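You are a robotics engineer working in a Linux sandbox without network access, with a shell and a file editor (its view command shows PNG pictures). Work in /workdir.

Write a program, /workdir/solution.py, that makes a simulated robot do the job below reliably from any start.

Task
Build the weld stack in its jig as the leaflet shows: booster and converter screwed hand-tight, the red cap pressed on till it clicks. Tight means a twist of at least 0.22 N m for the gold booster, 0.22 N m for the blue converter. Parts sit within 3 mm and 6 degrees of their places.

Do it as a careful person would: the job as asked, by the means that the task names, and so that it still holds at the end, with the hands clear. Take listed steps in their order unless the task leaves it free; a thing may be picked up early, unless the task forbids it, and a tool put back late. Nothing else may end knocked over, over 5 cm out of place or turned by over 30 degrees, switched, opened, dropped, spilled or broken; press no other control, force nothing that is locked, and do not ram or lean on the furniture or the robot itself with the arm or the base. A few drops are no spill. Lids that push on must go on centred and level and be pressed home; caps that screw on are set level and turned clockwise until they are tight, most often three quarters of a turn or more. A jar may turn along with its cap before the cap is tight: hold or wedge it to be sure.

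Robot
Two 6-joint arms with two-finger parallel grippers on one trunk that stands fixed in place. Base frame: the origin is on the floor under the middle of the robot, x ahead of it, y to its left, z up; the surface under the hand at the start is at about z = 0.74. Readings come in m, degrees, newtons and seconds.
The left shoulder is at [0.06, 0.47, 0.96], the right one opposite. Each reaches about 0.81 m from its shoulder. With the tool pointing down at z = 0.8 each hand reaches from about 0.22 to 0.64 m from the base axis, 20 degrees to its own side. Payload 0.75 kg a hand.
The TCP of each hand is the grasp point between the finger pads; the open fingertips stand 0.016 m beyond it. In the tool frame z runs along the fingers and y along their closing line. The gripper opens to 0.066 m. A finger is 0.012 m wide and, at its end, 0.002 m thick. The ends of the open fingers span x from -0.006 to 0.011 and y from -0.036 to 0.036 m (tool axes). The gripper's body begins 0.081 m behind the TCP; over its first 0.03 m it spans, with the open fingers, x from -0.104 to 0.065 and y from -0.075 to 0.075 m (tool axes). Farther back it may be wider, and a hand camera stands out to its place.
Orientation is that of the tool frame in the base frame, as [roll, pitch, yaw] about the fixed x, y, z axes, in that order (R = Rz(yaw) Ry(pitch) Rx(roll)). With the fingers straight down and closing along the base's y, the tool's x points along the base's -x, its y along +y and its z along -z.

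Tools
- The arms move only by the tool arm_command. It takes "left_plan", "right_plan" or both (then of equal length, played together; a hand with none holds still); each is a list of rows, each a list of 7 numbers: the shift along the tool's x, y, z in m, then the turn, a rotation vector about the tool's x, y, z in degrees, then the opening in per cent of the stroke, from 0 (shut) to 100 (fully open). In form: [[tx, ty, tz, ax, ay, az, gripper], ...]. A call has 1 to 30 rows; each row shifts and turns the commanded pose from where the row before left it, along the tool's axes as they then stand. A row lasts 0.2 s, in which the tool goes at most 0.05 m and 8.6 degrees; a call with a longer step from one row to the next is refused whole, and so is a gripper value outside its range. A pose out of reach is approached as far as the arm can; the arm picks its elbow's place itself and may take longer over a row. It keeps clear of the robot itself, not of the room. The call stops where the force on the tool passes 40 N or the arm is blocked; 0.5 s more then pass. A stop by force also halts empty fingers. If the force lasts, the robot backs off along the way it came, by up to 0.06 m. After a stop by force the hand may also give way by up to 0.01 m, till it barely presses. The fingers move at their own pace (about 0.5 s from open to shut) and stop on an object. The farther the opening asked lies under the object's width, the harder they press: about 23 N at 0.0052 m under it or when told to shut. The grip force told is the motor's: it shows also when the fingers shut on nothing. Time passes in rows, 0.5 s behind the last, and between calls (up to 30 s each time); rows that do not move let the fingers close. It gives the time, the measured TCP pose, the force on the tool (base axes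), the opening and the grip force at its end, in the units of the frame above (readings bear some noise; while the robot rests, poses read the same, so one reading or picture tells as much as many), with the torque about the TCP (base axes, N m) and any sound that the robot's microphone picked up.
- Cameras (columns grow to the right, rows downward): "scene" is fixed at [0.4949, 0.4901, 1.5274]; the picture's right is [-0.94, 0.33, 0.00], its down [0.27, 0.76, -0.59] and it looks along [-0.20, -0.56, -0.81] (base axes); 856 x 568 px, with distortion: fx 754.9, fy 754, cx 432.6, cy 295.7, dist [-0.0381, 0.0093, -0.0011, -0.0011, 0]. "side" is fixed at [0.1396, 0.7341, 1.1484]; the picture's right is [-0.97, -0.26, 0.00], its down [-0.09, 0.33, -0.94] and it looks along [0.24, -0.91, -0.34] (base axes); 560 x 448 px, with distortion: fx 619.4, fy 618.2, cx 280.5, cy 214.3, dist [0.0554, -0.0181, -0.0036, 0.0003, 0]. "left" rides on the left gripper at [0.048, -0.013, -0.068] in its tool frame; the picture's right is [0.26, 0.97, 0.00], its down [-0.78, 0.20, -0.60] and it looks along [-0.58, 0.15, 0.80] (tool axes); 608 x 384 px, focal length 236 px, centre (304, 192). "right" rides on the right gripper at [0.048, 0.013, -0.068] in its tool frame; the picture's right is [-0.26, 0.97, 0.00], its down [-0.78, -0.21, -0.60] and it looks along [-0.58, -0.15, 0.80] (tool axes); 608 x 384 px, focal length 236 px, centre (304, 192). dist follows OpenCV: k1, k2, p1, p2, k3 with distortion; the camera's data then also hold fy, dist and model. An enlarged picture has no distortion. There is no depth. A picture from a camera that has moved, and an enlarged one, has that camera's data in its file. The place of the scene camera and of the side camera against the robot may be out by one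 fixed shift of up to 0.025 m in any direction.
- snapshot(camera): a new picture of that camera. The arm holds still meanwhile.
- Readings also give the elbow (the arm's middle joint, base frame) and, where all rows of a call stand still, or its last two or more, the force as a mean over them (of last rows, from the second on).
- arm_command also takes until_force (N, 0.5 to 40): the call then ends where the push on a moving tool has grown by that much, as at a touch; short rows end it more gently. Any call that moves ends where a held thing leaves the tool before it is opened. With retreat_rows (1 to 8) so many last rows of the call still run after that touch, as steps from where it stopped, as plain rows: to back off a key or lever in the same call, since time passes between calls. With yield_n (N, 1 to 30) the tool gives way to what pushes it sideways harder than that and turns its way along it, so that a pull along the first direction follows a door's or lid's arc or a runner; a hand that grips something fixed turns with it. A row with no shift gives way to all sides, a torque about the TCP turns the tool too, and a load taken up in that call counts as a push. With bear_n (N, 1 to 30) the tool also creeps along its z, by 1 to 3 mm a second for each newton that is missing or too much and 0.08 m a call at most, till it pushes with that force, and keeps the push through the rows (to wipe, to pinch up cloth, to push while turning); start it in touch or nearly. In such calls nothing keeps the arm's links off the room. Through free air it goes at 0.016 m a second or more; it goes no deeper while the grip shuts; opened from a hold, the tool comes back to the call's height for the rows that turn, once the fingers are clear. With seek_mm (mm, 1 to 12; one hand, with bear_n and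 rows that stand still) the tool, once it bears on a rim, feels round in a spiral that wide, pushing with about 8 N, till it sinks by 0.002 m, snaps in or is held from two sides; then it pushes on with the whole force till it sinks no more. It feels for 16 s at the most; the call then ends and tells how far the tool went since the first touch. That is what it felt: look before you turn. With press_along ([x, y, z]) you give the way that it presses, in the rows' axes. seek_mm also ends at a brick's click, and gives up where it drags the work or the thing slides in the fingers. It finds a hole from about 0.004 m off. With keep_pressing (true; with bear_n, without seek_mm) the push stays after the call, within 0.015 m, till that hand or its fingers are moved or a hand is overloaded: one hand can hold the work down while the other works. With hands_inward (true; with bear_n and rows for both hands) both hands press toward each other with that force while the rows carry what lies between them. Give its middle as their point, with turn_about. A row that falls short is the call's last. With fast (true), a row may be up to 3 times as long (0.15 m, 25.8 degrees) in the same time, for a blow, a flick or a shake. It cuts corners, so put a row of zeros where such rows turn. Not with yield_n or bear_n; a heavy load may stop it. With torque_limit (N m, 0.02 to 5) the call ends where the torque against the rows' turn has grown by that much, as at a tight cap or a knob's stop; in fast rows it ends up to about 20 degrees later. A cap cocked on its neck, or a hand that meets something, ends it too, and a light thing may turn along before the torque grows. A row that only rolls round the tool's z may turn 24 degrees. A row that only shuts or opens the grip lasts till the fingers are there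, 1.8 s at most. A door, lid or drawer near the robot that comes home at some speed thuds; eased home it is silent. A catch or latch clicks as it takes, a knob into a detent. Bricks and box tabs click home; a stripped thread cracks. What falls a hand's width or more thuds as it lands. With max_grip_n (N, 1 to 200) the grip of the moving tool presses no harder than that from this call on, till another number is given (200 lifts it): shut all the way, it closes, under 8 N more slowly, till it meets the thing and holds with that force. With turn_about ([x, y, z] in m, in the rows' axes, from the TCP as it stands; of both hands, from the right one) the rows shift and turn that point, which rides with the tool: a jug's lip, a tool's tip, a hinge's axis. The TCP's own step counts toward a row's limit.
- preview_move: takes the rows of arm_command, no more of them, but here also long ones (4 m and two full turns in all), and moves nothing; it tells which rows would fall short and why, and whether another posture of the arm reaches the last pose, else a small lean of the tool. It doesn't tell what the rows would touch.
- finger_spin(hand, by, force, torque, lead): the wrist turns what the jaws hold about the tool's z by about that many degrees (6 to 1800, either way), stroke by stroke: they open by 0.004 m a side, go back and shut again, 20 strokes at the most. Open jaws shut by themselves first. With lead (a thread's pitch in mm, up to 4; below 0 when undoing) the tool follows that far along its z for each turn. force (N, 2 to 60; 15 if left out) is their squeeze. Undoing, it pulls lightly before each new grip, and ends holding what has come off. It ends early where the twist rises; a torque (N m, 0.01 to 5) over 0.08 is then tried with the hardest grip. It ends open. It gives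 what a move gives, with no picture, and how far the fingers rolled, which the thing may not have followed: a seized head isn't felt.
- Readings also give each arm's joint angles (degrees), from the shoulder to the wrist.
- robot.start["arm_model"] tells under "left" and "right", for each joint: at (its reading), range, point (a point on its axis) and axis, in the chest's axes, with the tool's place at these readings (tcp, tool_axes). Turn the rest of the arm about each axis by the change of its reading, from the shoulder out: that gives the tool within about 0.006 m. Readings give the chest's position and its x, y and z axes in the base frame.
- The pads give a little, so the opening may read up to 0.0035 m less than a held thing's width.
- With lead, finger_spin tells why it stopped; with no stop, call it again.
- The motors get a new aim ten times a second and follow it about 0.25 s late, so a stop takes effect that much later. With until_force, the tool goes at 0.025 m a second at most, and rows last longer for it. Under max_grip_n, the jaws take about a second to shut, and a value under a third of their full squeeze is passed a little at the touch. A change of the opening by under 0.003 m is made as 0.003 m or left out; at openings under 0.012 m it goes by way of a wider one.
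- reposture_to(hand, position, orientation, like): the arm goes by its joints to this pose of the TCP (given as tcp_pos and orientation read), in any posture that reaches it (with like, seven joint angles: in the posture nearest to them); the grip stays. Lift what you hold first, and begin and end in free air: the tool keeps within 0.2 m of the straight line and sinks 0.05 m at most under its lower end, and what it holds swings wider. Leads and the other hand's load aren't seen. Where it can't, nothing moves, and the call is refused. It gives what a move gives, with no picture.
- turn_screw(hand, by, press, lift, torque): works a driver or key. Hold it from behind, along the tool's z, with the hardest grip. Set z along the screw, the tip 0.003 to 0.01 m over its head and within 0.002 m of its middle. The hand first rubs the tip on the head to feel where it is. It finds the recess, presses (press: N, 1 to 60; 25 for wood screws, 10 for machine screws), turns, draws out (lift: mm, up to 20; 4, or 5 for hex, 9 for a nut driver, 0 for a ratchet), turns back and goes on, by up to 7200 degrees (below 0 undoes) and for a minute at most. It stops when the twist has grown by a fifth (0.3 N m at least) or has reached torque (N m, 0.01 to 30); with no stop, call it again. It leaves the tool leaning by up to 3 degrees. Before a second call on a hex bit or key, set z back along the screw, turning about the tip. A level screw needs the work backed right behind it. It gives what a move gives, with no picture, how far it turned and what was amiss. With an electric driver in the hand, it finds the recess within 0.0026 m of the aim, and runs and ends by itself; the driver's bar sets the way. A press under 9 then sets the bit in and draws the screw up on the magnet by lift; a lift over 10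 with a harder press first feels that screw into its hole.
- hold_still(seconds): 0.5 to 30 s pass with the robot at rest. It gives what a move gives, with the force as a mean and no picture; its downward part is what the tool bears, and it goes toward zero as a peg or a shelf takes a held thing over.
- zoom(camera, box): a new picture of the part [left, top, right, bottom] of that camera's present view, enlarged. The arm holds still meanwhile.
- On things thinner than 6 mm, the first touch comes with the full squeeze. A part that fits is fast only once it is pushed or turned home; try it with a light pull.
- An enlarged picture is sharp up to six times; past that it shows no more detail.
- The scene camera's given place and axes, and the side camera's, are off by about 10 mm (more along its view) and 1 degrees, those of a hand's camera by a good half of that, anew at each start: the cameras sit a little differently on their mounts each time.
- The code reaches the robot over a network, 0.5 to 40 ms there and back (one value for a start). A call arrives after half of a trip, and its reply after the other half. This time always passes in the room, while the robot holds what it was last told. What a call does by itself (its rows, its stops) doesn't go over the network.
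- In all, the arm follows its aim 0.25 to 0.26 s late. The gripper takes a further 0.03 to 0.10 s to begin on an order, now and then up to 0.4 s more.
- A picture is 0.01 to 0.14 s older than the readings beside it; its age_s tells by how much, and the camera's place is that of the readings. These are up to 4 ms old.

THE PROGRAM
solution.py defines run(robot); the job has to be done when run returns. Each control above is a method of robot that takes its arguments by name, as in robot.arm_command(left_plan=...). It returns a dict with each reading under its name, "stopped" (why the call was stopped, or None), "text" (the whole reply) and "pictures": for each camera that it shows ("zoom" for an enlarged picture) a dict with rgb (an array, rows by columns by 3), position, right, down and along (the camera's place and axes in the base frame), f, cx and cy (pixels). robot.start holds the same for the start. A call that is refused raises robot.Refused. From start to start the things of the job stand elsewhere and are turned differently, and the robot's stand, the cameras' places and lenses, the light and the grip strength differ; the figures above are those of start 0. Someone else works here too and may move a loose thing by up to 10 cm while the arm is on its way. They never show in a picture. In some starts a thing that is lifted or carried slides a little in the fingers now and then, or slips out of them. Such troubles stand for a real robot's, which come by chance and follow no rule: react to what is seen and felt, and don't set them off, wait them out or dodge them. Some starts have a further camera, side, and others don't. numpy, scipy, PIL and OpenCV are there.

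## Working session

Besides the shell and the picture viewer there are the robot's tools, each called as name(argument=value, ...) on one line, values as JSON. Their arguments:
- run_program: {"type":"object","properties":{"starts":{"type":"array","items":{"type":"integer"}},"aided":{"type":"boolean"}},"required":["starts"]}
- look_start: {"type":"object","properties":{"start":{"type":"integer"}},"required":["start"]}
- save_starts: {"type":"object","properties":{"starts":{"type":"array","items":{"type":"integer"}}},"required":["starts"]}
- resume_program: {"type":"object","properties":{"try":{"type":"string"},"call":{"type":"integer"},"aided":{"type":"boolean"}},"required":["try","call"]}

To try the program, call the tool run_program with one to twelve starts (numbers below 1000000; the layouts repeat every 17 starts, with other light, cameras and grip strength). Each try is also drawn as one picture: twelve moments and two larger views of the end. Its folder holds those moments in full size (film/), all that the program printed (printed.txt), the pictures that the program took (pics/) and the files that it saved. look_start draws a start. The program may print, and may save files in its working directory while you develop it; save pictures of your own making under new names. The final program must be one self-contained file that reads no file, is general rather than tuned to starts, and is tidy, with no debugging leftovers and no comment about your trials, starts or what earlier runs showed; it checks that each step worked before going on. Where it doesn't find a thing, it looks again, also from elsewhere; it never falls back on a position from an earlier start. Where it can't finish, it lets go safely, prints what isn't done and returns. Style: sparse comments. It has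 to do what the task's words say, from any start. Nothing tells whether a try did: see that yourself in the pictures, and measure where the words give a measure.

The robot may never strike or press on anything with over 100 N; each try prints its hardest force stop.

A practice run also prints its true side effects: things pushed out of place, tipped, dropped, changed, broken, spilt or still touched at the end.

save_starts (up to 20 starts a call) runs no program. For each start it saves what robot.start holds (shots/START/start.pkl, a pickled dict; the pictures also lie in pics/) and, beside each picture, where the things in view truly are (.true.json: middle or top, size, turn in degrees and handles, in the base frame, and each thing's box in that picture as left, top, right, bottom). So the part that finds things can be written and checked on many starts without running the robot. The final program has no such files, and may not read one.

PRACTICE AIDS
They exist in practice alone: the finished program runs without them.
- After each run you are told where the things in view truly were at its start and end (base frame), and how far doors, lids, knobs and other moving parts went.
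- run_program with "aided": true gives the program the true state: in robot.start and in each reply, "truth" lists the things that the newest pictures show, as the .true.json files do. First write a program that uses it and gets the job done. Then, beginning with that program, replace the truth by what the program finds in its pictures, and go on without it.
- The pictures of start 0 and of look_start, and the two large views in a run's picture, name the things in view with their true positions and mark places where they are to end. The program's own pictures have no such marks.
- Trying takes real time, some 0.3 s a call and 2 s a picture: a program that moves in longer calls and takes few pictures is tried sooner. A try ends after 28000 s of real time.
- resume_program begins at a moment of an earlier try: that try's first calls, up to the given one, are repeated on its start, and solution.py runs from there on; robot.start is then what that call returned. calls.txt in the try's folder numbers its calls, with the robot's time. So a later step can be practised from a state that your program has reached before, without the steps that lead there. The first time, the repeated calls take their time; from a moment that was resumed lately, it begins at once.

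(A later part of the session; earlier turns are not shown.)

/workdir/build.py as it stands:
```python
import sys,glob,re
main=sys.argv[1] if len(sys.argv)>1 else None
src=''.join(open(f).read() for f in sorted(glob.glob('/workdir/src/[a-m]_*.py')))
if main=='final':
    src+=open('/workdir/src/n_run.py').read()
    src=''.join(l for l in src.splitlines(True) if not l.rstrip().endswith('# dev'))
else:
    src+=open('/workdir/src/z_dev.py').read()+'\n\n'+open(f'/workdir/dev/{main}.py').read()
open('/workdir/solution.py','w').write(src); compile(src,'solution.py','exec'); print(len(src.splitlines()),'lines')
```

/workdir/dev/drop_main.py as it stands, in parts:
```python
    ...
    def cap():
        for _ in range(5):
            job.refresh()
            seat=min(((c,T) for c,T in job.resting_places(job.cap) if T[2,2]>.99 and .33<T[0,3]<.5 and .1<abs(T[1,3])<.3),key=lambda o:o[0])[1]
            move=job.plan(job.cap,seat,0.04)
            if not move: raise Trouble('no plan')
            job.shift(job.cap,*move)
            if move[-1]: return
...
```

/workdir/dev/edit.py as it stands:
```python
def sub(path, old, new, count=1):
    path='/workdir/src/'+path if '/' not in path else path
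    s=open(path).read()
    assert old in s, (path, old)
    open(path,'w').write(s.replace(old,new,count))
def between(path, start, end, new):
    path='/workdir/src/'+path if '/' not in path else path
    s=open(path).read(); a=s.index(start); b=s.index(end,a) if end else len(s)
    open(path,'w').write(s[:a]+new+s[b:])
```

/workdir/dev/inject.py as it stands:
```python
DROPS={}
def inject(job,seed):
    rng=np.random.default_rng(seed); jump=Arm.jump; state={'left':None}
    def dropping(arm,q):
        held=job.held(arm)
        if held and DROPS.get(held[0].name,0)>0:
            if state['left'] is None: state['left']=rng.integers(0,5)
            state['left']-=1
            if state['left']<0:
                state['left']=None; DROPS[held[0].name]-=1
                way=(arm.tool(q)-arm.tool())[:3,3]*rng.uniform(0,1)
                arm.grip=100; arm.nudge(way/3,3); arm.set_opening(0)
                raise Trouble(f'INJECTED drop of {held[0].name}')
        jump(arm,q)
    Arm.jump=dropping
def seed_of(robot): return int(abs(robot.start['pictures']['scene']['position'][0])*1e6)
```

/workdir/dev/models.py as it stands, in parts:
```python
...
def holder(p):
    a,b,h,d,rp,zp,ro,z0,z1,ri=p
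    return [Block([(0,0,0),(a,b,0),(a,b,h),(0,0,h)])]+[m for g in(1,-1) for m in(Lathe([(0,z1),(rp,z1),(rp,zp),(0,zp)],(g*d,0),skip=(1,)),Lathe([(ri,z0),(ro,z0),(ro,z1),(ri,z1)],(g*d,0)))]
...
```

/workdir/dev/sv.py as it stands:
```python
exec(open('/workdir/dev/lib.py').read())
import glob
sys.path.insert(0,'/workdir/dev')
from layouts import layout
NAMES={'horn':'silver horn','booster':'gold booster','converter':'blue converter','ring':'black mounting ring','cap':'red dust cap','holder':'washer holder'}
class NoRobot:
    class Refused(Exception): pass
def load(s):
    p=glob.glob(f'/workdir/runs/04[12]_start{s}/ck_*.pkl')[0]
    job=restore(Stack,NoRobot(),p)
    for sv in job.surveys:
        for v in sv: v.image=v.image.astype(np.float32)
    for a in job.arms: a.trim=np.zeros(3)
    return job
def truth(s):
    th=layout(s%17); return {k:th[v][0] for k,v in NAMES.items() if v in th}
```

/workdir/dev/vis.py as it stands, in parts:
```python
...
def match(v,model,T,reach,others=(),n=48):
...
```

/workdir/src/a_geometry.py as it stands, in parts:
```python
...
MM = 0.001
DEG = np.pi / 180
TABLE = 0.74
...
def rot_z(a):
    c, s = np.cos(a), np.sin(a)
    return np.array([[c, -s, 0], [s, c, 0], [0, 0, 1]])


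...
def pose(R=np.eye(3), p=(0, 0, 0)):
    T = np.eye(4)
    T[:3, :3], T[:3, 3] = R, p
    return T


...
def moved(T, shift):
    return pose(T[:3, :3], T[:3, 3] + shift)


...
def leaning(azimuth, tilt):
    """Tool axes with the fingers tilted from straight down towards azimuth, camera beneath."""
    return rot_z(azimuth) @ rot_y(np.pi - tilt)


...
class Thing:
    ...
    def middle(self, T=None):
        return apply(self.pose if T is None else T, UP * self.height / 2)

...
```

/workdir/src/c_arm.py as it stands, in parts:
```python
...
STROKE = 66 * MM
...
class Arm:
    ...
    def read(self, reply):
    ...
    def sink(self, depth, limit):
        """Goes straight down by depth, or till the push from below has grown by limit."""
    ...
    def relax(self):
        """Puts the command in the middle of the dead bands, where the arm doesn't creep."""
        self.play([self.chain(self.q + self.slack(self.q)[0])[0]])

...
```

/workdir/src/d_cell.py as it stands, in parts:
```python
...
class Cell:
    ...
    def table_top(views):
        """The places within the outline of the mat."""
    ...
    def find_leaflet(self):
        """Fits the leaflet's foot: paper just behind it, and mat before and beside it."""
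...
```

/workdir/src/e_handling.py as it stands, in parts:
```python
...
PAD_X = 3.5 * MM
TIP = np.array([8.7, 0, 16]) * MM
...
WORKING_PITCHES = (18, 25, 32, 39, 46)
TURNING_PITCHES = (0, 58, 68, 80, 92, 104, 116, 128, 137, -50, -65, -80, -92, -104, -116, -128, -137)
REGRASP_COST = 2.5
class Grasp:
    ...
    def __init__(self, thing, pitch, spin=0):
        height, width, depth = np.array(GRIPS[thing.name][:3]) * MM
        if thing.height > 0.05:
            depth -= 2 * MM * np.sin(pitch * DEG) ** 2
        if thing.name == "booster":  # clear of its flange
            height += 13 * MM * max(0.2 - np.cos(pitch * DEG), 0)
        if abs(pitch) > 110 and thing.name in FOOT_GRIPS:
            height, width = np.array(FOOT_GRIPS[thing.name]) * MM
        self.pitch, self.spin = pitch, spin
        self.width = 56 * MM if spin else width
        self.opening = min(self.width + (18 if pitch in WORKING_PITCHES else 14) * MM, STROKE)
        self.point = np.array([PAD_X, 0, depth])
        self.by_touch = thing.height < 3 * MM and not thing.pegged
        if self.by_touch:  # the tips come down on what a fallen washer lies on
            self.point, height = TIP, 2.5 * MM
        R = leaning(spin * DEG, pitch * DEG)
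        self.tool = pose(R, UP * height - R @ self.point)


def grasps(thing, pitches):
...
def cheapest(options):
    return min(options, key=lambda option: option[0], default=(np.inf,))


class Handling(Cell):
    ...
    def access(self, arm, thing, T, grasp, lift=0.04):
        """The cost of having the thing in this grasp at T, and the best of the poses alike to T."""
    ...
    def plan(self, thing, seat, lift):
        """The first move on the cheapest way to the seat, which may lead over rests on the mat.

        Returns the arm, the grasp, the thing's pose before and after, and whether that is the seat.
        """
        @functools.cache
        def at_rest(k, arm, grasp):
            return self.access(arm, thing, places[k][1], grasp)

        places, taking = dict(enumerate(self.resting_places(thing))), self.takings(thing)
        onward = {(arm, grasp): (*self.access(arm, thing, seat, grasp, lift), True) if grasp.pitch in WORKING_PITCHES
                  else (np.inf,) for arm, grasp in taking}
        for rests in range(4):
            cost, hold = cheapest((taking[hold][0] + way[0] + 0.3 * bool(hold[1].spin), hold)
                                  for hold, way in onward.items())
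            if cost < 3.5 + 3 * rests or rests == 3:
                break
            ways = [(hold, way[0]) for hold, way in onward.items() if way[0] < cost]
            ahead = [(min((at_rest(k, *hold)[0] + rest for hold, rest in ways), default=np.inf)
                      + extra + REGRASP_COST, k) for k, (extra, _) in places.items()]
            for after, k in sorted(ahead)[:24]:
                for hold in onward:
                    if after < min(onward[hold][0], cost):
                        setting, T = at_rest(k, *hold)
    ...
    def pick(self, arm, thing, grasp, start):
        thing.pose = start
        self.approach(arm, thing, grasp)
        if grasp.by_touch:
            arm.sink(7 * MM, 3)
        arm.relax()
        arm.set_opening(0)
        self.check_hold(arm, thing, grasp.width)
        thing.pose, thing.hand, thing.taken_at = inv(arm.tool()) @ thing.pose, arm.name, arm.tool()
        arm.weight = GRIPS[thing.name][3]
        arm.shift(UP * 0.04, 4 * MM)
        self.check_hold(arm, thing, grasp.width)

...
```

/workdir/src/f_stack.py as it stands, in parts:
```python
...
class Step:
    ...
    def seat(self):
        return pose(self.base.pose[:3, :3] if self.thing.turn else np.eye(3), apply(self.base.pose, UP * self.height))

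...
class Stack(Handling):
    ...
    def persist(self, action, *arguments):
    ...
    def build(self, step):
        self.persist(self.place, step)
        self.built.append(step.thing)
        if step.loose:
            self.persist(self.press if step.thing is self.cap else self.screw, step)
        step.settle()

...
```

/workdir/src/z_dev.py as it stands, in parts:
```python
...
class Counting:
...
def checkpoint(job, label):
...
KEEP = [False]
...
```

run_program(starts=[17,18,19,20,21,22,23,24], aided=true)

```text
start 17: the program ran to its end; ended at 704 s after 588 calls; force stops 0; side effects: none; picture: runs/050_start17/film.png
truly, at the start (base frame, m): silver horn middle [0.361, 0.04, 0.778], turned 89.0 degrees; copper washer middle [0.545, 0.14, 0.756], turned -84.0 degrees; black mounting ring middle [0.323, 0.185, 0.747], turned 24.0 degrees; copper washer middle [0.551, 0.082, 0.756], turned -84.0 degrees; gold booster middle [0.548, -0.131, 0.761], turned -93.0 degrees; blue converter middle [0.45, -0.147, 0.761], turned 111.0 degrees; red dust cap middle [0.361, -0.085, 0.748], turned 89.0 degrees; washer holder middle [0.548, 0.111, 0.749], turned -84.0 degrees; leaflet middle [0.71, -0.041, 0.873], turned -87.0 degrees
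truly, at the end (base frame, m): silver horn middle [0.465, -0.01, 0.789], turned 89.0 degrees; copper washer middle [0.465, -0.01, 0.815], turned -58.0 degrees; black mounting ring middle [0.323, 0.185, 0.747], turned 24.0 degrees; copper washer middle [0.55, 0.083, 0.756], turned -83.0 degrees; gold booster middle [0.548, -0.131, 0.761], turned -93.0 degrees; blue converter middle [0.45, -0.147, 0.761], turned 111.0 degrees; red dust cap middle [0.386, -0.127, 0.748], turned -31.0 degrees
washer ok
cap FAILED
cpu 63

start 18: the program ran to its end; ended at 774 s after 650 calls; force stops 0; side effects: none; picture: runs/050_start18/film.png
truly, at the start (base frame, m): silver horn middle [0.443, 0.291, 0.778], turned 54.0 degrees; copper washer middle [0.536, 0.268, 0.756], turned -88.0 degrees; black mounting ring middle [0.406, -0.009, 0.747], turned -139.0 degrees; copper washer middle [0.538, 0.21, 0.756], turned -88.0 degrees; gold booster middle [0.503, -0.21, 0.761], turned -4.0 degrees; blue converter middle [0.575, 0.137, 0.761], turned 62.0 degrees; red dust cap middle [0.455, -0.106, 0.748], turned -8.0 degrees
truly, at the end (base frame, m): silver horn middle [0.515, -0.011, 0.789], turned 90.0 degrees; copper washer middle [0.515, -0.01, 0.815], turned 116.0 degrees; black mounting ring middle [0.406, -0.009, 0.747], turned -139.0 degrees; copper washer middle [0.538, 0.209, 0.756], turned -87.0 degrees; gold booster middle [0.503, -0.21, 0.761], turned -4.0 degrees; blue converter middle [0.575, 0.137, 0.761], turned 62.0 degrees; red dust cap middle [0.373, -0.041, 0.749], turned -19.0 degrees
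washer ok
cap FAILED
cpu 69

start 19: the program ran to its end; ended at 703 s after 574 calls; force stops 0; side effects: none; picture: runs/050_start19/film.png
truly, at the start (base frame, m): silver horn middle [0.416, 0.075, 0.778], turned 109.0 degrees; copper washer middle [0.504, 0.105, 0.756], turned -86.0 degrees; black mounting ring middle [0.374, -0.221, 0.747], turned -81.0 degrees; copper washer middle [0.508, 0.047, 0.756], turned -86.0 degrees; gold booster middle [0.331, 0.079, 0.761], turned -19.0 degrees; blue converter middle [0.373, -0.09, 0.761], turned -54.0 degrees; red dust cap middle [0.485, -0.277, 0.748], turned 32.0 degrees; washer holder middle [0.506, 0.076, 0.749], turned -86.0 degrees
truly, at the end (base frame, m): silver horn middle [0.465, -0.11, 0.789], turned 89.0 degrees; copper washer middle [0.539, 0.061, 0.746], turned 102.0 degrees; black mounting ring middle [0.374, -0.221, 0.747], turned -81.0 degrees; copper washer middle [0.511, 0.05, 0.758], turned -126.0 degrees; gold booster middle [0.331, 0.079, 0.761], turned -19.0 degrees; blue converter middle [0.373, -0.09, 0.761], turned -54.0 degrees; red dust cap middle [0.499, -0.28, 0.748], turned 25.0 degrees
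washer FAILED
cap ok
cpu 52

start 20: the program ran to its end; ended at 728 s after 578 calls; force stops 0; side effects: none; picture: runs/050_start20/film.png
truly, at the start (base frame, m): silver horn middle [0.584, -0.058, 0.778], turned -91.0 degrees; copper washer middle [0.477, 0.273, 0.756], turned -110.0 degrees; black mounting ring middle [0.338, 0.213, 0.747], turned 124.0 degrees; copper washer middle [0.456, 0.219, 0.756], turned -110.0 degrees; gold booster middle [0.352, -0.142, 0.761], turned -53.0 degrees; blue converter middle [0.499, -0.2, 0.761], turned 19.0 degrees; red dust cap middle [0.302, -0.235, 0.748], turned -47.0 degrees; washer holder middle [0.467, 0.246, 0.749], turned -110.0 degrees; leaflet middle [0.726, -0.034, 0.873], turned -92.0 degrees
truly, at the end (base frame, m): silver horn middle [0.465, -0.01, 0.789], turned -90.0 degrees; copper washer middle [0.464, -0.011, 0.815], turned -138.0 degrees; black mounting ring middle [0.338, 0.213, 0.747], turned 124.0 degrees; copper washer middle [0.459, 0.222, 0.756], turned -110.0 degrees; gold booster middle [0.352, -0.142, 0.761], turned -53.0 degrees; blue converter middle [0.499, -0.2, 0.761], turned 19.0 degrees; red dust cap middle [0.346, -0.209, 0.749], turned -82.0 degrees
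washer ok
cap FAILED
cpu 66

start 21: the program ran to its end; ended at 780 s after 664 calls; force stops 0; side effects: none; picture: runs/050_start21/film.png
truly, at the start (base frame, m): silver horn middle [0.352, 0.149, 0.778], turned 86.0 degrees; copper washer middle [0.494, 0.27, 0.756], turned -123.0 degrees; black mounting ring middle [0.345, 0.336, 0.747], turned -3.0 degrees; copper washer middle [0.462, 0.222, 0.756], turned -123.0 degrees; gold booster middle [0.586, 0.13, 0.761], turned -3.0 degrees; blue converter middle [0.506, -0.244, 0.761], turned 43.0 degrees; red dust cap middle [0.38, -0.088, 0.748], turned -142.0 degrees; washer holder middle [0.478, 0.246, 0.749], turned -123.0 degrees; leaflet middle [0.74, 0.024, 0.873], turned -88.0 degrees
truly, at the end (base frame, m): silver horn middle [0.514, 0.039, 0.789], turned 90.0 degrees; copper washer middle [0.515, 0.039, 0.815], turned -85.0 degrees; black mounting ring middle [0.345, 0.336, 0.747], turned -3.0 degrees; copper washer middle [0.462, 0.222, 0.756], turned -123.0 degrees; gold booster middle [0.586, 0.135, 0.761], turned 44.0 degrees; blue converter middle [0.506, -0.244, 0.761], turned 43.0 degrees; red dust cap middle [0.374, -0.082, 0.749], turned -178.0 degrees
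washer ok
cap FAILED
cpu 67

start 22: the program ran to its end; ended at 777 s after 669 calls; force stops 0; side effects: none; picture: runs/050_start22/film.png
truly, at the start (base frame, m): silver horn middle [0.295, -0.012, 0.778], turned -139.0 degrees; copper washer middle [0.496, 0.23, 0.756], turned -121.0 degrees; black mounting ring middle [0.375, 0.271, 0.747], turned 139.0 degrees; copper washer middle [0.466, 0.181, 0.756], turned -121.0 degrees; gold booster middle [0.36, -0.201, 0.761], turned 35.0 degrees; blue converter middle [0.295, -0.138, 0.761], turned -174.0 degrees; red dust cap middle [0.513, -0.11, 0.748], turned 55.0 degrees; washer holder middle [0.481, 0.205, 0.749], turned -121.0 degrees; leaflet middle [0.669, -0.029, 0.873], turned -89.0 degrees
truly, at the end (base frame, m): silver horn middle [0.415, -0.01, 0.789], turned -89.0 degrees; copper washer middle [0.415, -0.009, 0.815], turned -104.0 degrees; black mounting ring middle [0.375, 0.271, 0.747], turned 139.0 degrees; copper washer middle [0.466, 0.187, 0.756], turned -110.0 degrees; gold booster middle [0.36, -0.201, 0.761], turned 35.0 degrees; blue converter middle [0.295, -0.138, 0.761], turned -174.0 degrees; red dust cap middle [0.48, -0.246, 0.748], turned 3.0 degrees
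washer ok
cap ok
cpu 51

start 23: the program ran to its end; ended at 737 s after 627 calls; force stops 0; side effects: none; picture: runs/050_start23/film.png
truly, at the start (base frame, m): silver horn middle [0.417, 0.245, 0.778], turned 98.0 degrees; copper washer middle [0.536, 0.244, 0.756], turned -88.0 degrees; black mounting ring middle [0.341, 0.138, 0.747], turned 149.0 degrees; copper washer middle [0.538, 0.186, 0.756], turned -88.0 degrees; gold booster middle [0.54, 0.005, 0.761], turned 23.0 degrees; blue converter middle [0.323, -0.061, 0.761], turned 42.0 degrees; red dust cap middle [0.535, -0.31, 0.748], turned 108.0 degrees; washer holder middle [0.537, 0.215, 0.749], turned -88.0 degrees; leaflet middle [0.704, -0.027, 0.873], turned -87.0 degrees
truly, at the end (base frame, m): silver horn middle [0.465, -0.01, 0.789], turned 90.0 degrees; copper washer middle [0.466, -0.01, 0.815], turned -68.0 degrees; black mounting ring middle [0.341, 0.138, 0.747], turned 149.0 degrees; copper washer middle [0.538, 0.186, 0.756], turned -88.0 degrees; gold booster middle [0.54, 0.005, 0.761], turned 23.0 degrees; blue converter middle [0.323, -0.061, 0.761], turned 42.0 degrees; red dust cap middle [0.434, -0.257, 0.748], turned 98.0 degrees
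washer ok
cap ok
cpu 49

start 24: the program ran to its end; ended at 909 s after 769 calls; force stops 0; side effects: none; picture: runs/050_start24/film.png
truly, at the start (base frame, m): silver horn middle [0.497, -0.033, 0.778], turned -61.0 degrees; copper washer middle [0.391, 0.185, 0.756], turned -74.0 degrees; black mounting ring middle [0.289, 0.161, 0.747], turned 25.0 degrees; copper washer middle [0.406, 0.129, 0.756], turned -74.0 degrees; gold booster middle [0.431, -0.257, 0.761], turned 25.0 degrees; blue converter middle [0.474, -0.139, 0.761], turned 33.0 degrees; red dust cap middle [0.257, -0.338, 0.748], turned 32.0 degrees; washer holder middle [0.399, 0.157, 0.749], turned -74.0 degrees; leaflet middle [0.654, 0.084, 0.873], turned -91.0 degrees
truly, at the end (base frame, m): silver horn middle [0.415, -0.011, 0.788], turned -90.0 degrees; copper washer middle [0.416, -0.011, 0.815], turned 87.0 degrees; black mounting ring middle [0.289, 0.161, 0.747], turned 25.0 degrees; copper washer middle [0.416, 0.132, 0.755], turned -73.0 degrees; gold booster middle [0.431, -0.257, 0.761], turned 25.0 degrees; blue converter middle [0.474, -0.139, 0.761], turned 33.0 degrees; red dust cap middle [0.359, 0.297, 0.748], turned 114.0 degrees
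washer ok
cap ok
cpu 57
```

```bash
cd /workdir && cat > dev/drops.py <<'E'
import sys,re,glob
for d in sorted(glob.glob(f'/workdir/runs/{sys.argv[1]}_start*')):
    if sys.argv[3:] and d.split('start')[-1] not in sys.argv[3:]: continue
    name=sys.argv[2]
    L=[l for l in open(d+'/log.txt').read().splitlines() if l.startswith('[')]; T=[t for t in open(d+'/truth.txt').read().splitlines() if name in t and 'holder' not in t]
    c=lambda l:int(re.match(r'\[(\d+)',l)[1]); print('--',d.split('start')[-1]); on=False
    for l in L:
        if 'TROUBLE' in l and name in l: on=True
        if not on: continue
        if re.search(r'inspect \S* ?'+name,l):
            tt=[t for t in T if c(t)<=c(l)][-1]
            m=re.search(r'colour (\S+) at \[(.*?)\] tilt (\d+)',l)
            print(' ',c(l),'insp col',m[1],' '.join(m[2].split()),'t',m[3],'q',*re.findall(r'\d\.\d\d',l.split('|')[1]),'| true',re.sub(r'[a-z(),]+','',tt.split('(')[1]))
        elif re.search(r'plan \S* ?'+name,l): print(' ',c(l),re.sub(r'\[.*','',l.split('] ',1)[1])[5:])
        elif 'TROUBLE' in l and name in l: print(' ',c(l),l.split('TROUBLE')[1][:50])
E
python3 dev/drops.py 050 washer; grep -h "peg colour" runs/050_start*/log.txt | awk '{print $5"/"$NF}' | tr '\n' ' '; grep -h inspect runs/050_start*/log.txt | awk '$1+0<1' | grep -v -E "washer" | python3 -c "
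import sys,re,collections
D=collections.defaultdict(list)
for l in sys.stdin:
    if int(l[1:].split()[0])<125: D[l.split()[3]].append(re.search(r'tilt (\d+)',l)[1]+':'+min(re.findall(r'\d\.\d\d',l.split('|')[1]))[1:])
for k,v in D.items(): print(k,*v)"
```

```text
-- 17
  262  INJECTED drop of first washer
  290 first washer cost 1.0 take 0.6 left 25 0 True 
  320  INJECTED drop of first washer
  355 insp col 0.96 0.522 0.087 0.746 t 20 q 0.77 0.71 | true 0.55 0.083 0.756 -83.0 0
  355 first washer cost 5.1 take 4.7 left 25 0 True 
  383  the first washer isn't between the fingers
  396 first washer cost 4.9 take 4.4 left 25 0 True 
-- 18
  286  INJECTED drop of first washer
  320 insp col 0.96 0.535 0.235 0.747 t 0 q 0.72 0.73 | true 0.538 0.238 0.747 -104.0 0
  320 first washer cost 3.1 take 2.2 left 32 0 True 
  356  INJECTED drop of first washer
  403 insp col 0.96 0.536 0.223 0.755 t 35 q 0.76 0.73 | true 0.538 0.227 0.755 -117.0 35
  403 first washer cost 1.8 take 0.9 left 32 0 True 
-- 19
  248  INJECTED drop of first washer
  283 insp col 0.96 0.499 0.069 0.748 t 1 q 0.67 0.69 | true 0.508 0.046 0.756 -85.0 0
  283 first washer cost 5.2 take 3.1 left 46 0 True 
  319  the first washer isn't between the fingers
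  332 first washer cost 4.9 take 2.7 left 46 0 True 
  369  the first washer isn't between the fingers
  398 insp col 0.96 0.509 0.077 0.748 t 1 q 0.72 0.70 | true 0.507 0.08 0.747 85.0 180
  398 first washer cost 4.9 take 2.7 left 46 0 True 
  437  INJECTED drop of first washer
  471 insp col 0.96 0.51 0.068 0.754 t 27 q 0.75 0.70 | true 0.508 0.072 0.753 92.0 154
  471 first washer cost 6.6 take 4.5 left 46 0 True 
  501  the first washer isn't between the fingers
-- 20
  245  INJECTED drop of first washer
  279 insp col 0.96 0.491 0.247 0.745 t 1 q 0.64 0.64 | true 0.488 0.248 0.747 -117.0 0
  279 first washer cost 4.3 take 2.8 left 18 0 True 
  314  INJECTED drop of first washer
  348 insp col 0.96 0.495 0.228 0.745 t 22 q 0.75 0.75 | true 0.493 0.229 0.746 -119.0 22
  348 first washer cost 1.7 take 1.4 left 32 0 True 
-- 21
  285  INJECTED drop of first washer
  320 insp col 0.96 0.501 0.217 0.743 t 14 q 0.72 0.76 | true 0.506 0.218 0.744 -139.0 14
  320 first washer cost 1.6 take 1.3 left 25 0 True 
  359  INJECTED drop of first washer
  394 insp col 0.96 0.511 0.17 0.741 t 0 q 0.77 0.77 | true 0.516 0.171 0.741 -143.0 0
  394 first washer cost 2.6 take 2.2 left 25 0 True 
  425  the first washer isn't between the fingers
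  439 first washer cost 3.0 take 2.7 left 25 0 True 
  443  the first washer isn't where it was
  469 insp col 0.96 0.404 0.168 0.741 t 0 q 0.76 0.77 | true 0.41 0.169 0.741 -19.0 0
  469 first washer cost 2.6 take 2.3 left 25 0 True 
-- 22
  300  INJECTED drop of first washer
  334 insp col 0.96 0.497 0.193 0.745 t 0 q 0.71 0.73 | true 0.492 0.195 0.747 -119.0 0
  334 first washer cost 3.3 take 3.0 left 18 0 True 
  367  INJECTED drop of first washer
  401 insp col 0.96 0.491 0.161 0.747 t 1 q 0.75 0.73 | true 0.465 0.181 0.756 -114.0 0
  401 first washer cost 1.6 take 1.3 left 18 0 True 
-- 23
  265  INJECTED drop of first washer
  293 first washer cost 0.8 take 0.4 left 25 0 True 
  323  INJECTED drop of first washer
  358 insp col 0.96 0.539 0.218 0.746 t 1 q 0.74 0.67 | true 0.535 0.22 0.747 -88.0 0
  358 first washer cost 2.5 take 2.3 left 32 0 True 
-- 24
  247  INJECTED drop of first washer
  282 insp col 0.96 0.398 0.144 0.753 t 26 q 0.69 0.80 | true 0.407 0.128 0.756 -71.0 0
  282 first washer cost 1.1 take 1.0 left 25 0 True 
  316  INJECTED drop of first washer
  351 insp col 0.96 0.397 0.146 0.749 t 0 q 0.72 0.69 | true 0.394 0.15 0.747 69.0 180
  351 first washer cost 2.7 take 2.4 left 18 0 True 
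0.96/0.70 0.96/0.69 0.96/0.71 0.96/0.67 0.00/0.47 0.96/0.68 0.96/0.69 0.96/0.70 0.00/0.45 0.96/0.71 0.00/0.45 0.96/0.64 0.96/0.67 0.96/0.66 0.00/0.39 0.96/0.65 0.16/0.37 0.96/0.61 0.00/0.41 0.96/0.54 0.96/0.72 0.96/0.72 0.20/0.44 0.96/0.68 0.00/0.43 0.96/0.71 0.96/0.70 0.96/0.72 0.00/0.44 0.96/0.70 0.00/0.48 0.96/0.72 0.00/0.48 0.96/0.69 0.96/0.74 0.96/0.74 0.00/0.48 0.96/0.74 0.00/0.50 0.96/0.72 0.96/0.74 0.96/0.73 0.96/0.72 0.96/0.72 0.16/0.44 0.96/0.72 0.96/0.68 0.96/0.68 0.00/0.38 0.96/0.60 0.00/0.45 0.96/0.70 holder 0:.68 0:.64 0:.66 0:.75 0:.61 0:.73 0:.62 0:.73
ring 0:.76 57:.17 29:.29 0:.76 0:.76 0:.77 0:.78 0:.77 0:.73
horn 0:.65 0:.71 0:.67 0:.70 0:.72 0:.66 0:.74 0:.64
cap 0:.62 0:.65 0:.63 0:.64 0:.65 0:.61 0:.64 0:.63
booster 101:.71 101:.75 102:.77 101:.77 102:.72 101:.76 102:.76
converter 90:.65 90:.70 90:.75 90:.69 90:.68 90:.74 90:.68
```

```bash
cd /workdir && python3 dev/drops.py 050 cap; for x in "17 383" "19 319" "19 369" "19 501" "21 425"; do set -- $x; echo == $x; awk -v n=$2 '{c=substr($1,2)+0} c>n-9 && c<=n' runs/050_start$1/detail.txt | grep -v glide | cut -c1-110 | tail -7; awk -v n=$2 '{c=substr($1,2)+0} c>n-12 && c<=n+2' runs/050_start$1/truth.txt | grep -E "washer" | cut -c1-70 | tail -4; done
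```

```text
-- 17
  528  INJECTED drop of cap
  547 insp col 0.96 0.39 -0.127 0.748 t 180 q 0.66 0.67 | true 0.386 -0.127 0.748 -31.0 180
-- 18
  514  the cap isn't where it was
  530 insp col 0.96 0.365 -0.093 0.748 t 0 q 0.65 0.63 | true 0.372 -0.09 0.748 -4.0 0
  530 cap cost 4.3 take 2.7 left 32 0 True 
  559  INJECTED drop of cap
  578 insp col 0.96 0.364 -0.091 0.748 t 0 q 0.65 0.65 | true 0.371 -0.088 0.748 -4.0 0
  578 cap cost 4.3 take 2.8 left 25 0 True 
  608  INJECTED drop of cap
  627 insp col 0.96 0.366 -0.044 0.749 t 90 q 0.71 0.66 | true 0.373 -0.041 0.749 -19.0 90
-- 19
-- 20
  478  INJECTED drop of cap
  497 insp col 0.96 0.301 -0.236 0.748 t 0 q 0.63 0.64 | true 0.301 -0.236 0.788 -47.0 0
  497 cap cost 4.3 take 1.6 right 25 0 True 
  527  INJECTED drop of cap
  546 insp col 0.96 0.346 -0.21 0.749 t 90 q 0.65 0.70 | true 0.346 -0.209 0.749 -82.0 90
-- 21
  604  INJECTED drop of cap
  623 insp col 0.96 0.368 -0.083 0.749 t 90 q 0.65 0.65 | true 0.374 -0.082 0.749 -178.0 90
-- 22
  530  INJECTED drop of cap
  549 insp col 0.96 0.517 -0.113 0.748 t 0 q 0.61 0.62 | true 0.512 -0.111 0.748 55.0 0
  549 cap cost 2.4 take 1.4 right 18 0 True 
  578  INJECTED drop of cap
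  597 insp col 0.96 0.516 -0.123 0.748 t 0 q 0.61 0.62 | true 0.511 -0.121 0.748 51.0 0
  597 cap cost 2.3 take 1.2 right 18 0 True 
-- 23
  496  INJECTED drop of cap
  515 insp col 0.96 0.507 -0.294 0.748 t 0 q 0.64 0.65 | true 0.505 -0.291 0.748 103.0 0
  515 cap cost 2.2 take 1.1 right 18 0 True 
  546  INJECTED drop of cap
  565 insp col 0.96 0.487 -0.283 0.748 t 0 q 0.64 0.65 | true 0.485 -0.28 0.748 102.0 0
  565 cap cost 2.3 take 1.1 right 18 0 True 
-- 24
  537  INJECTED drop of cap
  558 insp col 0.96 0.279 -0.305 0.748 t 0 q 0.63 0.64 | true 0.281 -0.301 0.748 33.0 0
  558 cap cost 8.6 take 1.5 right 18 0 False 
  589  INJECTED drop of cap
  609 insp col 0.96 0.296 -0.27 0.748 t 0 q 0.62 0.63 | true 0.297 -0.265 0.748 37.0 0
  609 cap cost 8.6 take 1.5 right 18 0 False 
  688 cap cost 2.8 take 1.5 left 18 0 True 
== 17 383
[377 445s]   sink -0.1 [513.4  85.6 763.7] [-3.14  2.87  1.01]
[378 446s]   sink 0.3 [513.5  85.5 763.3] [-3.82  3.26  2.57]
[379 447s]   sink 0.2 [513.7  85.3 763.4] [-4.02  3.63  2.62]
[380 449s]   sink 0.2 [514.   85.  763.4] [-4.65  4.13  3.69]
[381 450s]   sink 0.3 [514.2  84.8 763.3] [-3.56  3.41  5.17]
[383 452s]   opening 0.0 for 30.0
[383 452s] TROUBLE the first washer isn't between the fingers
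[383] copper washer (0.52, 0.086, 0.746) -139.0 22
== 19 319
[313 373s]   sink 2.6 [500.6  74.3 764.8] [-1.7   1.41  3.62]
[314 374s]   sink 2.5 [500.7  74.1 764.8] [-1.37  0.72  3.41]
[315 375s]   sink 2.6 [500.8  74.  764.7] [-1.19  0.96  4.48]
[316 377s]   sink 2.6 [501.   73.6 764.7] [-1.38  0.86  4.64]
[317 378s]   sink 2.6 [501.3  73.5 764.7] [-1.49  1.4   5.59]
[319 380s]   opening 0.0 for 30.0
[319 380s] TROUBLE the first washer isn't between the fingers
[319] copper washer (0.495, 0.085, 0.747) 64.0 180
[319] copper washer (0.508, 0.048, 0.756) -85.0 0
[319] washer holder (0.506, 0.077, 0.749) -86.0 0
== 19 369
[363 439s]   sink 2.6 [495.9  87.4 764.7] [-1.94  1.31  3.54]
[364 441s]   sink 2.7 [496.1  87.  764.6] [-2.06  1.3   4.25]
[365 442s]   sink 2.5 [496.6  86.6 764.8] [-2.36  1.37  5.47]
[368 445s]   opening 27.7 for 30.0
[369 446s] stopped stopped in row 4 (left hand): the held thing left the tool; the commanded pose is now the m
[369 446s]   opening 0.0 for 30.0
[369 446s] TROUBLE the first washer isn't between the fingers
[367] copper washer (0.494, 0.086, 0.747) 60.0 180
[367] copper washer (0.508, 0.048, 0.756) -86.0 0
[367] washer holder (0.506, 0.078, 0.749) -86.0 0
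[369] copper washer (0.507, 0.08, 0.747) 85.0 180
== 19 501
[495 606s]   sink 0.8 [508.   71.8 772.7] [-1.14  0.97  1.19]
[496 607s]   sink 1.2 [508.2  71.8 772.3] [ 0.38 -0.61  1.07]
[497 608s]   sink 2.4 [507.9  72.2 771.1] [-1.18  1.17  1.72]
[498 610s]   sink 2.5 [507.9  72.2 771. ] [-2.58  1.79  3.44]
[499 611s]   sink 2.7 [508.   72.2 770.8] [-2.02  0.07  4.85]
[501 613s]   opening 0.0 for 30.0
[501 613s] TROUBLE the first washer isn't between the fingers
[501] copper washer (0.539, 0.061, 0.746) 102.0 161
[501] copper washer (0.511, 0.05, 0.758) -126.0 22
== 21 425
[419 487s]   sink 1.7 [513.7 170.  758.9] [-1.14  0.93  1.16]
[420 489s]   sink 2.9 [513.4 170.4 757.7] [-0.94  0.58  1.47]
[421 490s]   sink 3.1 [513.6 170.4 757.4] [-2.2   0.76  3.84]
[422 491s]   sink 3.1 [513.8 170.3 757.4] [-3.72  0.46  6.94]
[425 494s] stopped stopped in row 2 (left hand): the held thing left the tool; the commanded pose is now the m
[425 494s]   opening 0.0 for 30.0
[425 494s] TROUBLE the first washer isn't between the fingers
[424] copper washer (0.516, 0.172, 0.741) -143.0 0
[425] copper washer (0.41, 0.169, 0.741) -19.0 0
```

```bash
cd /workdir && python3 - <<'E'
exec(open('dev/edit.py').read())
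sub('e_handling.py','-104, -116, -128, -137)','-104, -116, -125, -132, -138)')
between('e_handling.py','        self.pitch, self.spin = pitch, spin','        R = leaning(spin','''        self.pitch, self.spin = pitch, spin
        self.width = 56 * MM if spin else width
        self.opening = min(self.width + (18 if pitch in WORKING_PITCHES else 14) * MM, STROKE)
        self.point, self.cost = np.array([PAD_X, 0, depth]), 0.3 * bool(spin)
        self.inserts = pitch in WORKING_PITCHES
        if thing.name == "cap" and 50 < pitch < 70:  # lying, it is too low for any other grasp that would do
            self.inserts, self.cost = True, 1
        self.by_touch = thing.height < 3 * MM and not thing.pegged
        if self.by_touch:  # the tips come down on what a fallen washer lies on
            self.point, height, self.opening, self.cost = TIP, 2.5 * MM, width + 11 * MM, abs(pitch) / 15
''')
between('e_handling.py','        onward = {(arm, grasp)','            if cost < 3.5','''        onward = {(arm, grasp): (*self.access(arm, thing, seat, grasp, lift), True) if grasp.inserts else (np.inf,)
                  for arm, grasp in taking}
        for rests in range(4):
            cost, hold = cheapest((taking[hold][0] + way[0] + hold[1].cost, hold) for hold, way in onward.items())
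''')
sub('e_handling.py','''            arm.sink(7 * MM, 3)
        arm.relax()
''','''            arm.sink(7 * MM, 3)
        else:
            arm.relax()
''')
E
cat > dev/stress_main.py <<'E'
def run(robot):
    t0=time.process_time(); KEEP[0]=False
    job=Stack(Counting(robot)); inject(job,seed_of(robot))
    job.persist(job.calibrate); job.done=0; checkpoint(job,'calibrated')
    DROPS.update(PLAN)
    try:
        job.persist(job.make_room,job.steps())
        for k,step in enumerate(job.steps()):
            job.build(step); job.done=2*k+2; checkpoint(job,step.thing.name+' fast')
        print('RESULT built')
    except Trouble as e:
        print('RESULT failed',step.thing.name)
    job.persist(job.withdraw)
import builtins
def print(*a,**k):
    if k or not str(a[0]).startswith('Trouble'): builtins.print(*a,**k)
E
sed -i 's/rng.integers(0,5)/rng.integers(0,SPAN)/' dev/inject.py
(echo "SPAN=7; PLAN={'first washer':1,'ring':1,'cap':3}"; cat dev/inject.py dev/stress_main.py) > dev/stress.py; python3 build.py stress
cat > /tmp/capplan.py <<'E'
exec(open('/workdir/dev/sv.py').read())
rng=np.random.default_rng(1)
for s in (17,18,19,20,21,22,25):
    job=load(s); tr=truth(s); job.overview=job.surveys[0]; job.find_leaflet(); job.top=job.table_top(sum(job.surveys,[])); job.floor=TABLE
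    job.holder.pose=pose(rot_z(tr['holder']['yaw']*DEG),(*tr['holder']['centre'][:2],TABLE))
    steps=job.steps()
    for st in steps[:-1]: st.thing.pose=st.seat(); job.built.append(st.thing)
    out=[]
    for rest in (1,1,1,2):
        T=pose(rot_z(rng.uniform(0,7)))@job.cap.rests[rest]; job.cap.pose=moved(T,(*(np.array(tr['cap']['centre'][:2])-job.cap.middle(T)[:2]),TABLE)); txt=''
        for k in range(5):
            m=job.plan(job.cap,steps[-1].seat(),steps[-1].gate+.041)
            if not m: txt+=' FAIL'; break
            txt+=f' {m[0].name[0]}{m[1].pitch}'; job.cap.pose=m[3]
            if m[4]: break
        out.append(txt)
    print(s,'|'.join(out))
E
python3 /tmp/capplan.py
```

```text
1972 lines
17  r68| r104 r58| r104 r58| r-132 r68
18  r68| r58| r68| r-132 r58
19  r68| r68| r68| r-132 r68
20  r-92 r58| r58| r68| r-132 r68
21  r92 r58| r68| l58| r-132 r58
22  r68| r-92 r58| r68| r-132 r58
25  r92 r68| r68| r-92 r68| r-132 r68
```

run_program(starts=[25,26,27,28,29,30,31,32], aided=true)

```text
start 25: the program ran to its end; ended at 2205 s after 1790 calls; force stops 0; side effects: none; picture: runs/051_start25/film.png
truly, at the start (base frame, m): silver horn middle [0.335, 0.103, 0.778], turned 173.0 degrees; copper washer middle [0.465, 0.099, 0.756], turned -85.0 degrees; black mounting ring middle [0.35, -0.049, 0.747], turned 147.0 degrees; copper washer middle [0.471, 0.042, 0.756], turned -85.0 degrees; gold booster middle [0.576, -0.104, 0.761], turned 120.0 degrees; blue converter middle [0.29, -0.144, 0.761], turned 125.0 degrees; red dust cap middle [0.305, -0.247, 0.748], turned 32.0 degrees; washer holder middle [0.468, 0.071, 0.749], turned -85.0 degrees
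truly, at the end (base frame, m): silver horn middle [0.465, -0.16, 0.788], turned 89.0 degrees; copper washer middle [0.465, -0.16, 0.815], turned -37.0 degrees; black mounting ring middle [0.465, -0.16, 0.856], turned 82.0 degrees; copper washer middle [0.465, -0.159, 0.88], turned -84.0 degrees; gold booster middle [0.465, -0.16, 0.854], turned -161.0 degrees; blue converter middle [0.465, -0.16, 0.918], turned -76.0 degrees; red dust cap middle [0.465, -0.16, 0.953], turned 16.0 degrees
RESULT built

start 26: the program ran to its end; ended at 3154 s after 3192 calls; force stops 0; side effects: none; picture: runs/051_start26/film.png
truly, at the start (base frame, m): silver horn middle [0.343, -0.035, 0.778], turned -10.0 degrees; copper washer middle [0.436, 0.059, 0.756], turned -64.0 degrees; black mounting ring middle [0.313, 0.105, 0.747], turned 68.0 degrees; copper washer middle [0.462, 0.006, 0.756], turned -64.0 degrees; gold booster middle [0.597, -0.435, 0.761], turned 138.0 degrees; blue converter middle [0.575, -0.156, 0.761], turned 48.0 degrees; red dust cap middle [0.393, -0.448, 0.748], turned -61.0 degrees; washer holder middle [0.449, 0.032, 0.749], turned -64.0 degrees
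truly, at the end (base frame, m): silver horn middle [0.465, -0.16, 0.788], turned 91.0 degrees; copper washer middle [0.465, -0.16, 0.815], turned -41.0 degrees; black mounting ring middle [0.313, 0.105, 0.747], turned 68.0 degrees; copper washer middle [0.462, 0.006, 0.756], turned -64.0 degrees; gold booster middle [0.465, -0.16, 0.854], turned -111.0 degrees; blue converter middle [0.525, -0.326, 0.777], turned -160.0 degrees; red dust cap middle [0.393, -0.448, 0.748], turned -61.0 degrees
RESULT failed booster

start 27: the program ran to its end; ended at 2450 s after 2080 calls; force stops 0; side effects: stack cap on the floor; picture: runs/051_start27/film.png
truly, at the start (base frame, m): silver horn middle [0.347, -0.022, 0.778], turned 133.0 degrees; copper washer middle [0.551, 0.15, 0.756], turned -72.0 degrees; black mounting ring middle [0.344, 0.117, 0.747], turned 55.0 degrees; copper washer middle [0.568, 0.094, 0.756], turned -72.0 degrees; gold booster middle [0.415, -0.285, 0.761], turned -106.0 degrees; blue converter middle [0.572, -0.207, 0.761], turned -116.0 degrees; red dust cap middle [0.36, -0.17, 0.748], turned -32.0 degrees; washer holder middle [0.56, 0.122, 0.749], turned -72.0 degrees; leaflet middle [0.725, -0.013, 0.873], turned -88.0 degrees
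truly, at the end (base frame, m): silver horn middle [0.465, -0.11, 0.788], turned 89.0 degrees; copper washer middle [0.466, -0.11, 0.815], turned -14.0 degrees; black mounting ring middle [0.465, -0.109, 0.856], turned -5.0 degrees; copper washer middle [0.466, -0.11, 0.88], turned -134.0 degrees; gold booster middle [0.465, -0.11, 0.854], turned -170.0 degrees; blue converter middle [0.465, -0.11, 0.918], turned 140.0 degrees; red dust cap middle [-0.337, 0.882, 0.009], turned 149.0 degrees
RESULT failed cap

start 28: the program ran to its end; ended at 2169 s after 1713 calls; force stops 0; side effects: none; picture: runs/051_start28/film.png
truly, at the start (base frame, m): silver horn middle [0.466, 0.306, 0.778], turned -34.0 degrees; copper washer middle [0.626, 0.204, 0.756], turned -98.0 degrees; black mounting ring middle [0.304, 0.096, 0.747], turned 81.0 degrees; copper washer middle [0.617, 0.146, 0.756], turned -98.0 degrees; gold booster middle [0.495, -0.149, 0.761], turned 66.0 degrees; blue converter middle [0.315, -0.129, 0.761], turned -177.0 degrees; red dust cap middle [0.427, -0.11, 0.748], turned -177.0 degrees; washer holder middle [0.621, 0.175, 0.749], turned -98.0 degrees
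truly, at the end (base frame, m): silver horn middle [0.465, -0.01, 0.788], turned -91.0 degrees; copper washer middle [0.465, -0.01, 0.815], turned -143.0 degrees; black mounting ring middle [0.466, -0.01, 0.856], turned 46.0 degrees; copper washer middle [0.465, -0.01, 0.88], turned -122.0 degrees; gold booster middle [0.465, -0.01, 0.854], turned -68.0 degrees; blue converter middle [0.465, -0.01, 0.918], turned -168.0 degrees; red dust cap middle [0.568, -0.143, 0.749], turned 141.0 degrees
RESULT failed cap

start 29: the program ran to its end; ended at 535 s after 464 calls; force stops 0; side effects: none; picture: runs/051_start29/film.png
truly, at the start (base frame, m): silver horn middle [0.433, 0.172, 0.778], turned -100.0 degrees; copper washer middle [0.548, 0.132, 0.756], turned -87.0 degrees; black mounting ring middle [0.312, 0.062, 0.747], turned -103.0 degrees; copper washer middle [0.552, 0.074, 0.756], turned -87.0 degrees; gold booster middle [0.55, -0.057, 0.761], turned -38.0 degrees; blue converter middle [0.521, -0.208, 0.761], turned -55.0 degrees; red dust cap middle [0.466, -0.288, 0.748], turned 125.0 degrees; washer holder middle [0.55, 0.103, 0.749], turned -87.0 degrees
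truly, at the end (base frame, m): silver horn middle [0.465, -0.01, 0.789], turned -90.0 degrees; copper washer middle [0.545, 0.132, 0.758], turned -88.0 degrees; black mounting ring middle [0.312, 0.062, 0.747], turned -103.0 degrees; copper washer middle [0.551, 0.075, 0.756], turned -86.0 degrees; gold booster middle [0.55, -0.057, 0.761], turned -38.0 degrees; blue converter middle [0.521, -0.208, 0.761], turned -55.0 degrees; red dust cap middle [0.466, -0.288, 0.748], turned 125.0 degrees
RESULT failed first washer

start 30: the program ran to its end; ended at 2042 s after 1654 calls; force stops 0; side effects: none; picture: runs/051_start30/film.png
truly, at the start (base frame, m): silver horn middle [0.348, 0.033, 0.778], turned 169.0 degrees; copper washer middle [0.441, 0.171, 0.756], turned -90.0 degrees; black mounting ring middle [0.574, -0.037, 0.747], turned -54.0 degrees; copper washer middle [0.441, 0.113, 0.756], turned -90.0 degrees; gold booster middle [0.307, -0.188, 0.761], turned 88.0 degrees; blue converter middle [0.393, -0.161, 0.761], turned 161.0 degrees; red dust cap middle [0.556, -0.127, 0.748], turned 26.0 degrees; washer holder middle [0.441, 0.142, 0.749], turned -90.0 degrees; leaflet middle [0.734, -0.11, 0.873], turned -90.0 degrees
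truly, at the end (base frame, m): silver horn middle [0.465, -0.11, 0.788], turned 89.0 degrees; copper washer middle [0.465, -0.11, 0.815], turned -38.0 degrees; black mounting ring middle [0.465, -0.11, 0.856], turned -44.0 degrees; copper washer middle [0.465, -0.11, 0.88], turned -70.0 degrees; gold booster middle [0.465, -0.11, 0.854], turned 174.0 degrees; blue converter middle [0.465, -0.11, 0.918], turned -74.0 degrees; red dust cap middle [0.596, -0.109, 0.749], turned 113.0 degrees
RESULT failed cap

start 31: the program ran to its end; ended at 1978 s after 1576 calls; force stops 0; side effects: none; picture: runs/051_start31/film.png
truly, at the start (base frame, m): silver horn middle [0.33, -0.057, 0.778], turned 50.0 degrees; copper washer middle [0.465, 0.253, 0.756], turned -126.0 degrees; black mounting ring middle [0.335, 0.049, 0.747], turned 98.0 degrees; copper washer middle [0.431, 0.206, 0.756], turned -126.0 degrees; gold booster middle [0.289, -0.282, 0.761], turned -139.0 degrees; blue converter middle [0.575, -0.101, 0.761], turned -95.0 degrees; red dust cap middle [0.557, 0.096, 0.748], turned -77.0 degrees; washer holder middle [0.448, 0.23, 0.749], turned -126.0 degrees; leaflet middle [0.734, -0.01, 0.873], turned -90.0 degrees
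truly, at the end (base frame, m): silver horn middle [0.465, -0.01, 0.788], turned 89.0 degrees; copper washer middle [0.465, -0.01, 0.815], turned 146.0 degrees; black mounting ring middle [0.465, -0.009, 0.856], turned 93.0 degrees; copper washer middle [0.465, -0.01, 0.88], turned 149.0 degrees; gold booster middle [0.465, -0.01, 0.854], turned -87.0 degrees; blue converter middle [0.465, -0.01, 0.918], turned 179.0 degrees; red dust cap middle [0.571, 0.056, 0.749], turned -130.0 degrees
RESULT failed cap

start 32: the program ran to its end; ended at 624 s after 620 calls; force stops 0; side effects: none; picture: runs/051_start32/film.png
truly, at the start (base frame, m): silver horn middle [0.36, 0.105, 0.778], turned 164.0 degrees; copper washer middle [0.56, 0.158, 0.756], turned -97.0 degrees; black mounting ring middle [0.387, 0.221, 0.747], turned 178.0 degrees; copper washer middle [0.553, 0.101, 0.756], turned -97.0 degrees; gold booster middle [0.385, -0.385, 0.761], turned -118.0 degrees; blue converter middle [0.608, -0.141, 0.761], turned 36.0 degrees; red dust cap middle [0.484, -0.353, 0.748], turned 85.0 degrees; washer holder middle [0.557, 0.129, 0.749], turned -97.0 degrees
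truly, at the end (base frame, m): silver horn middle [0.515, -0.059, 0.789], turned 90.0 degrees; copper washer middle [0.557, 0.116, 0.756], turned -111.0 degrees; black mounting ring middle [0.387, 0.221, 0.747], turned 178.0 degrees; copper washer middle [0.552, 0.1, 0.756], turned -97.0 degrees; gold booster middle [0.385, -0.385, 0.761], turned -118.0 degrees; blue converter middle [0.608, -0.141, 0.761], turned 36.0 degrees; red dust cap middle [0.484, -0.353, 0.748], turned 85.0 degrees
RESULT failed first washer
```

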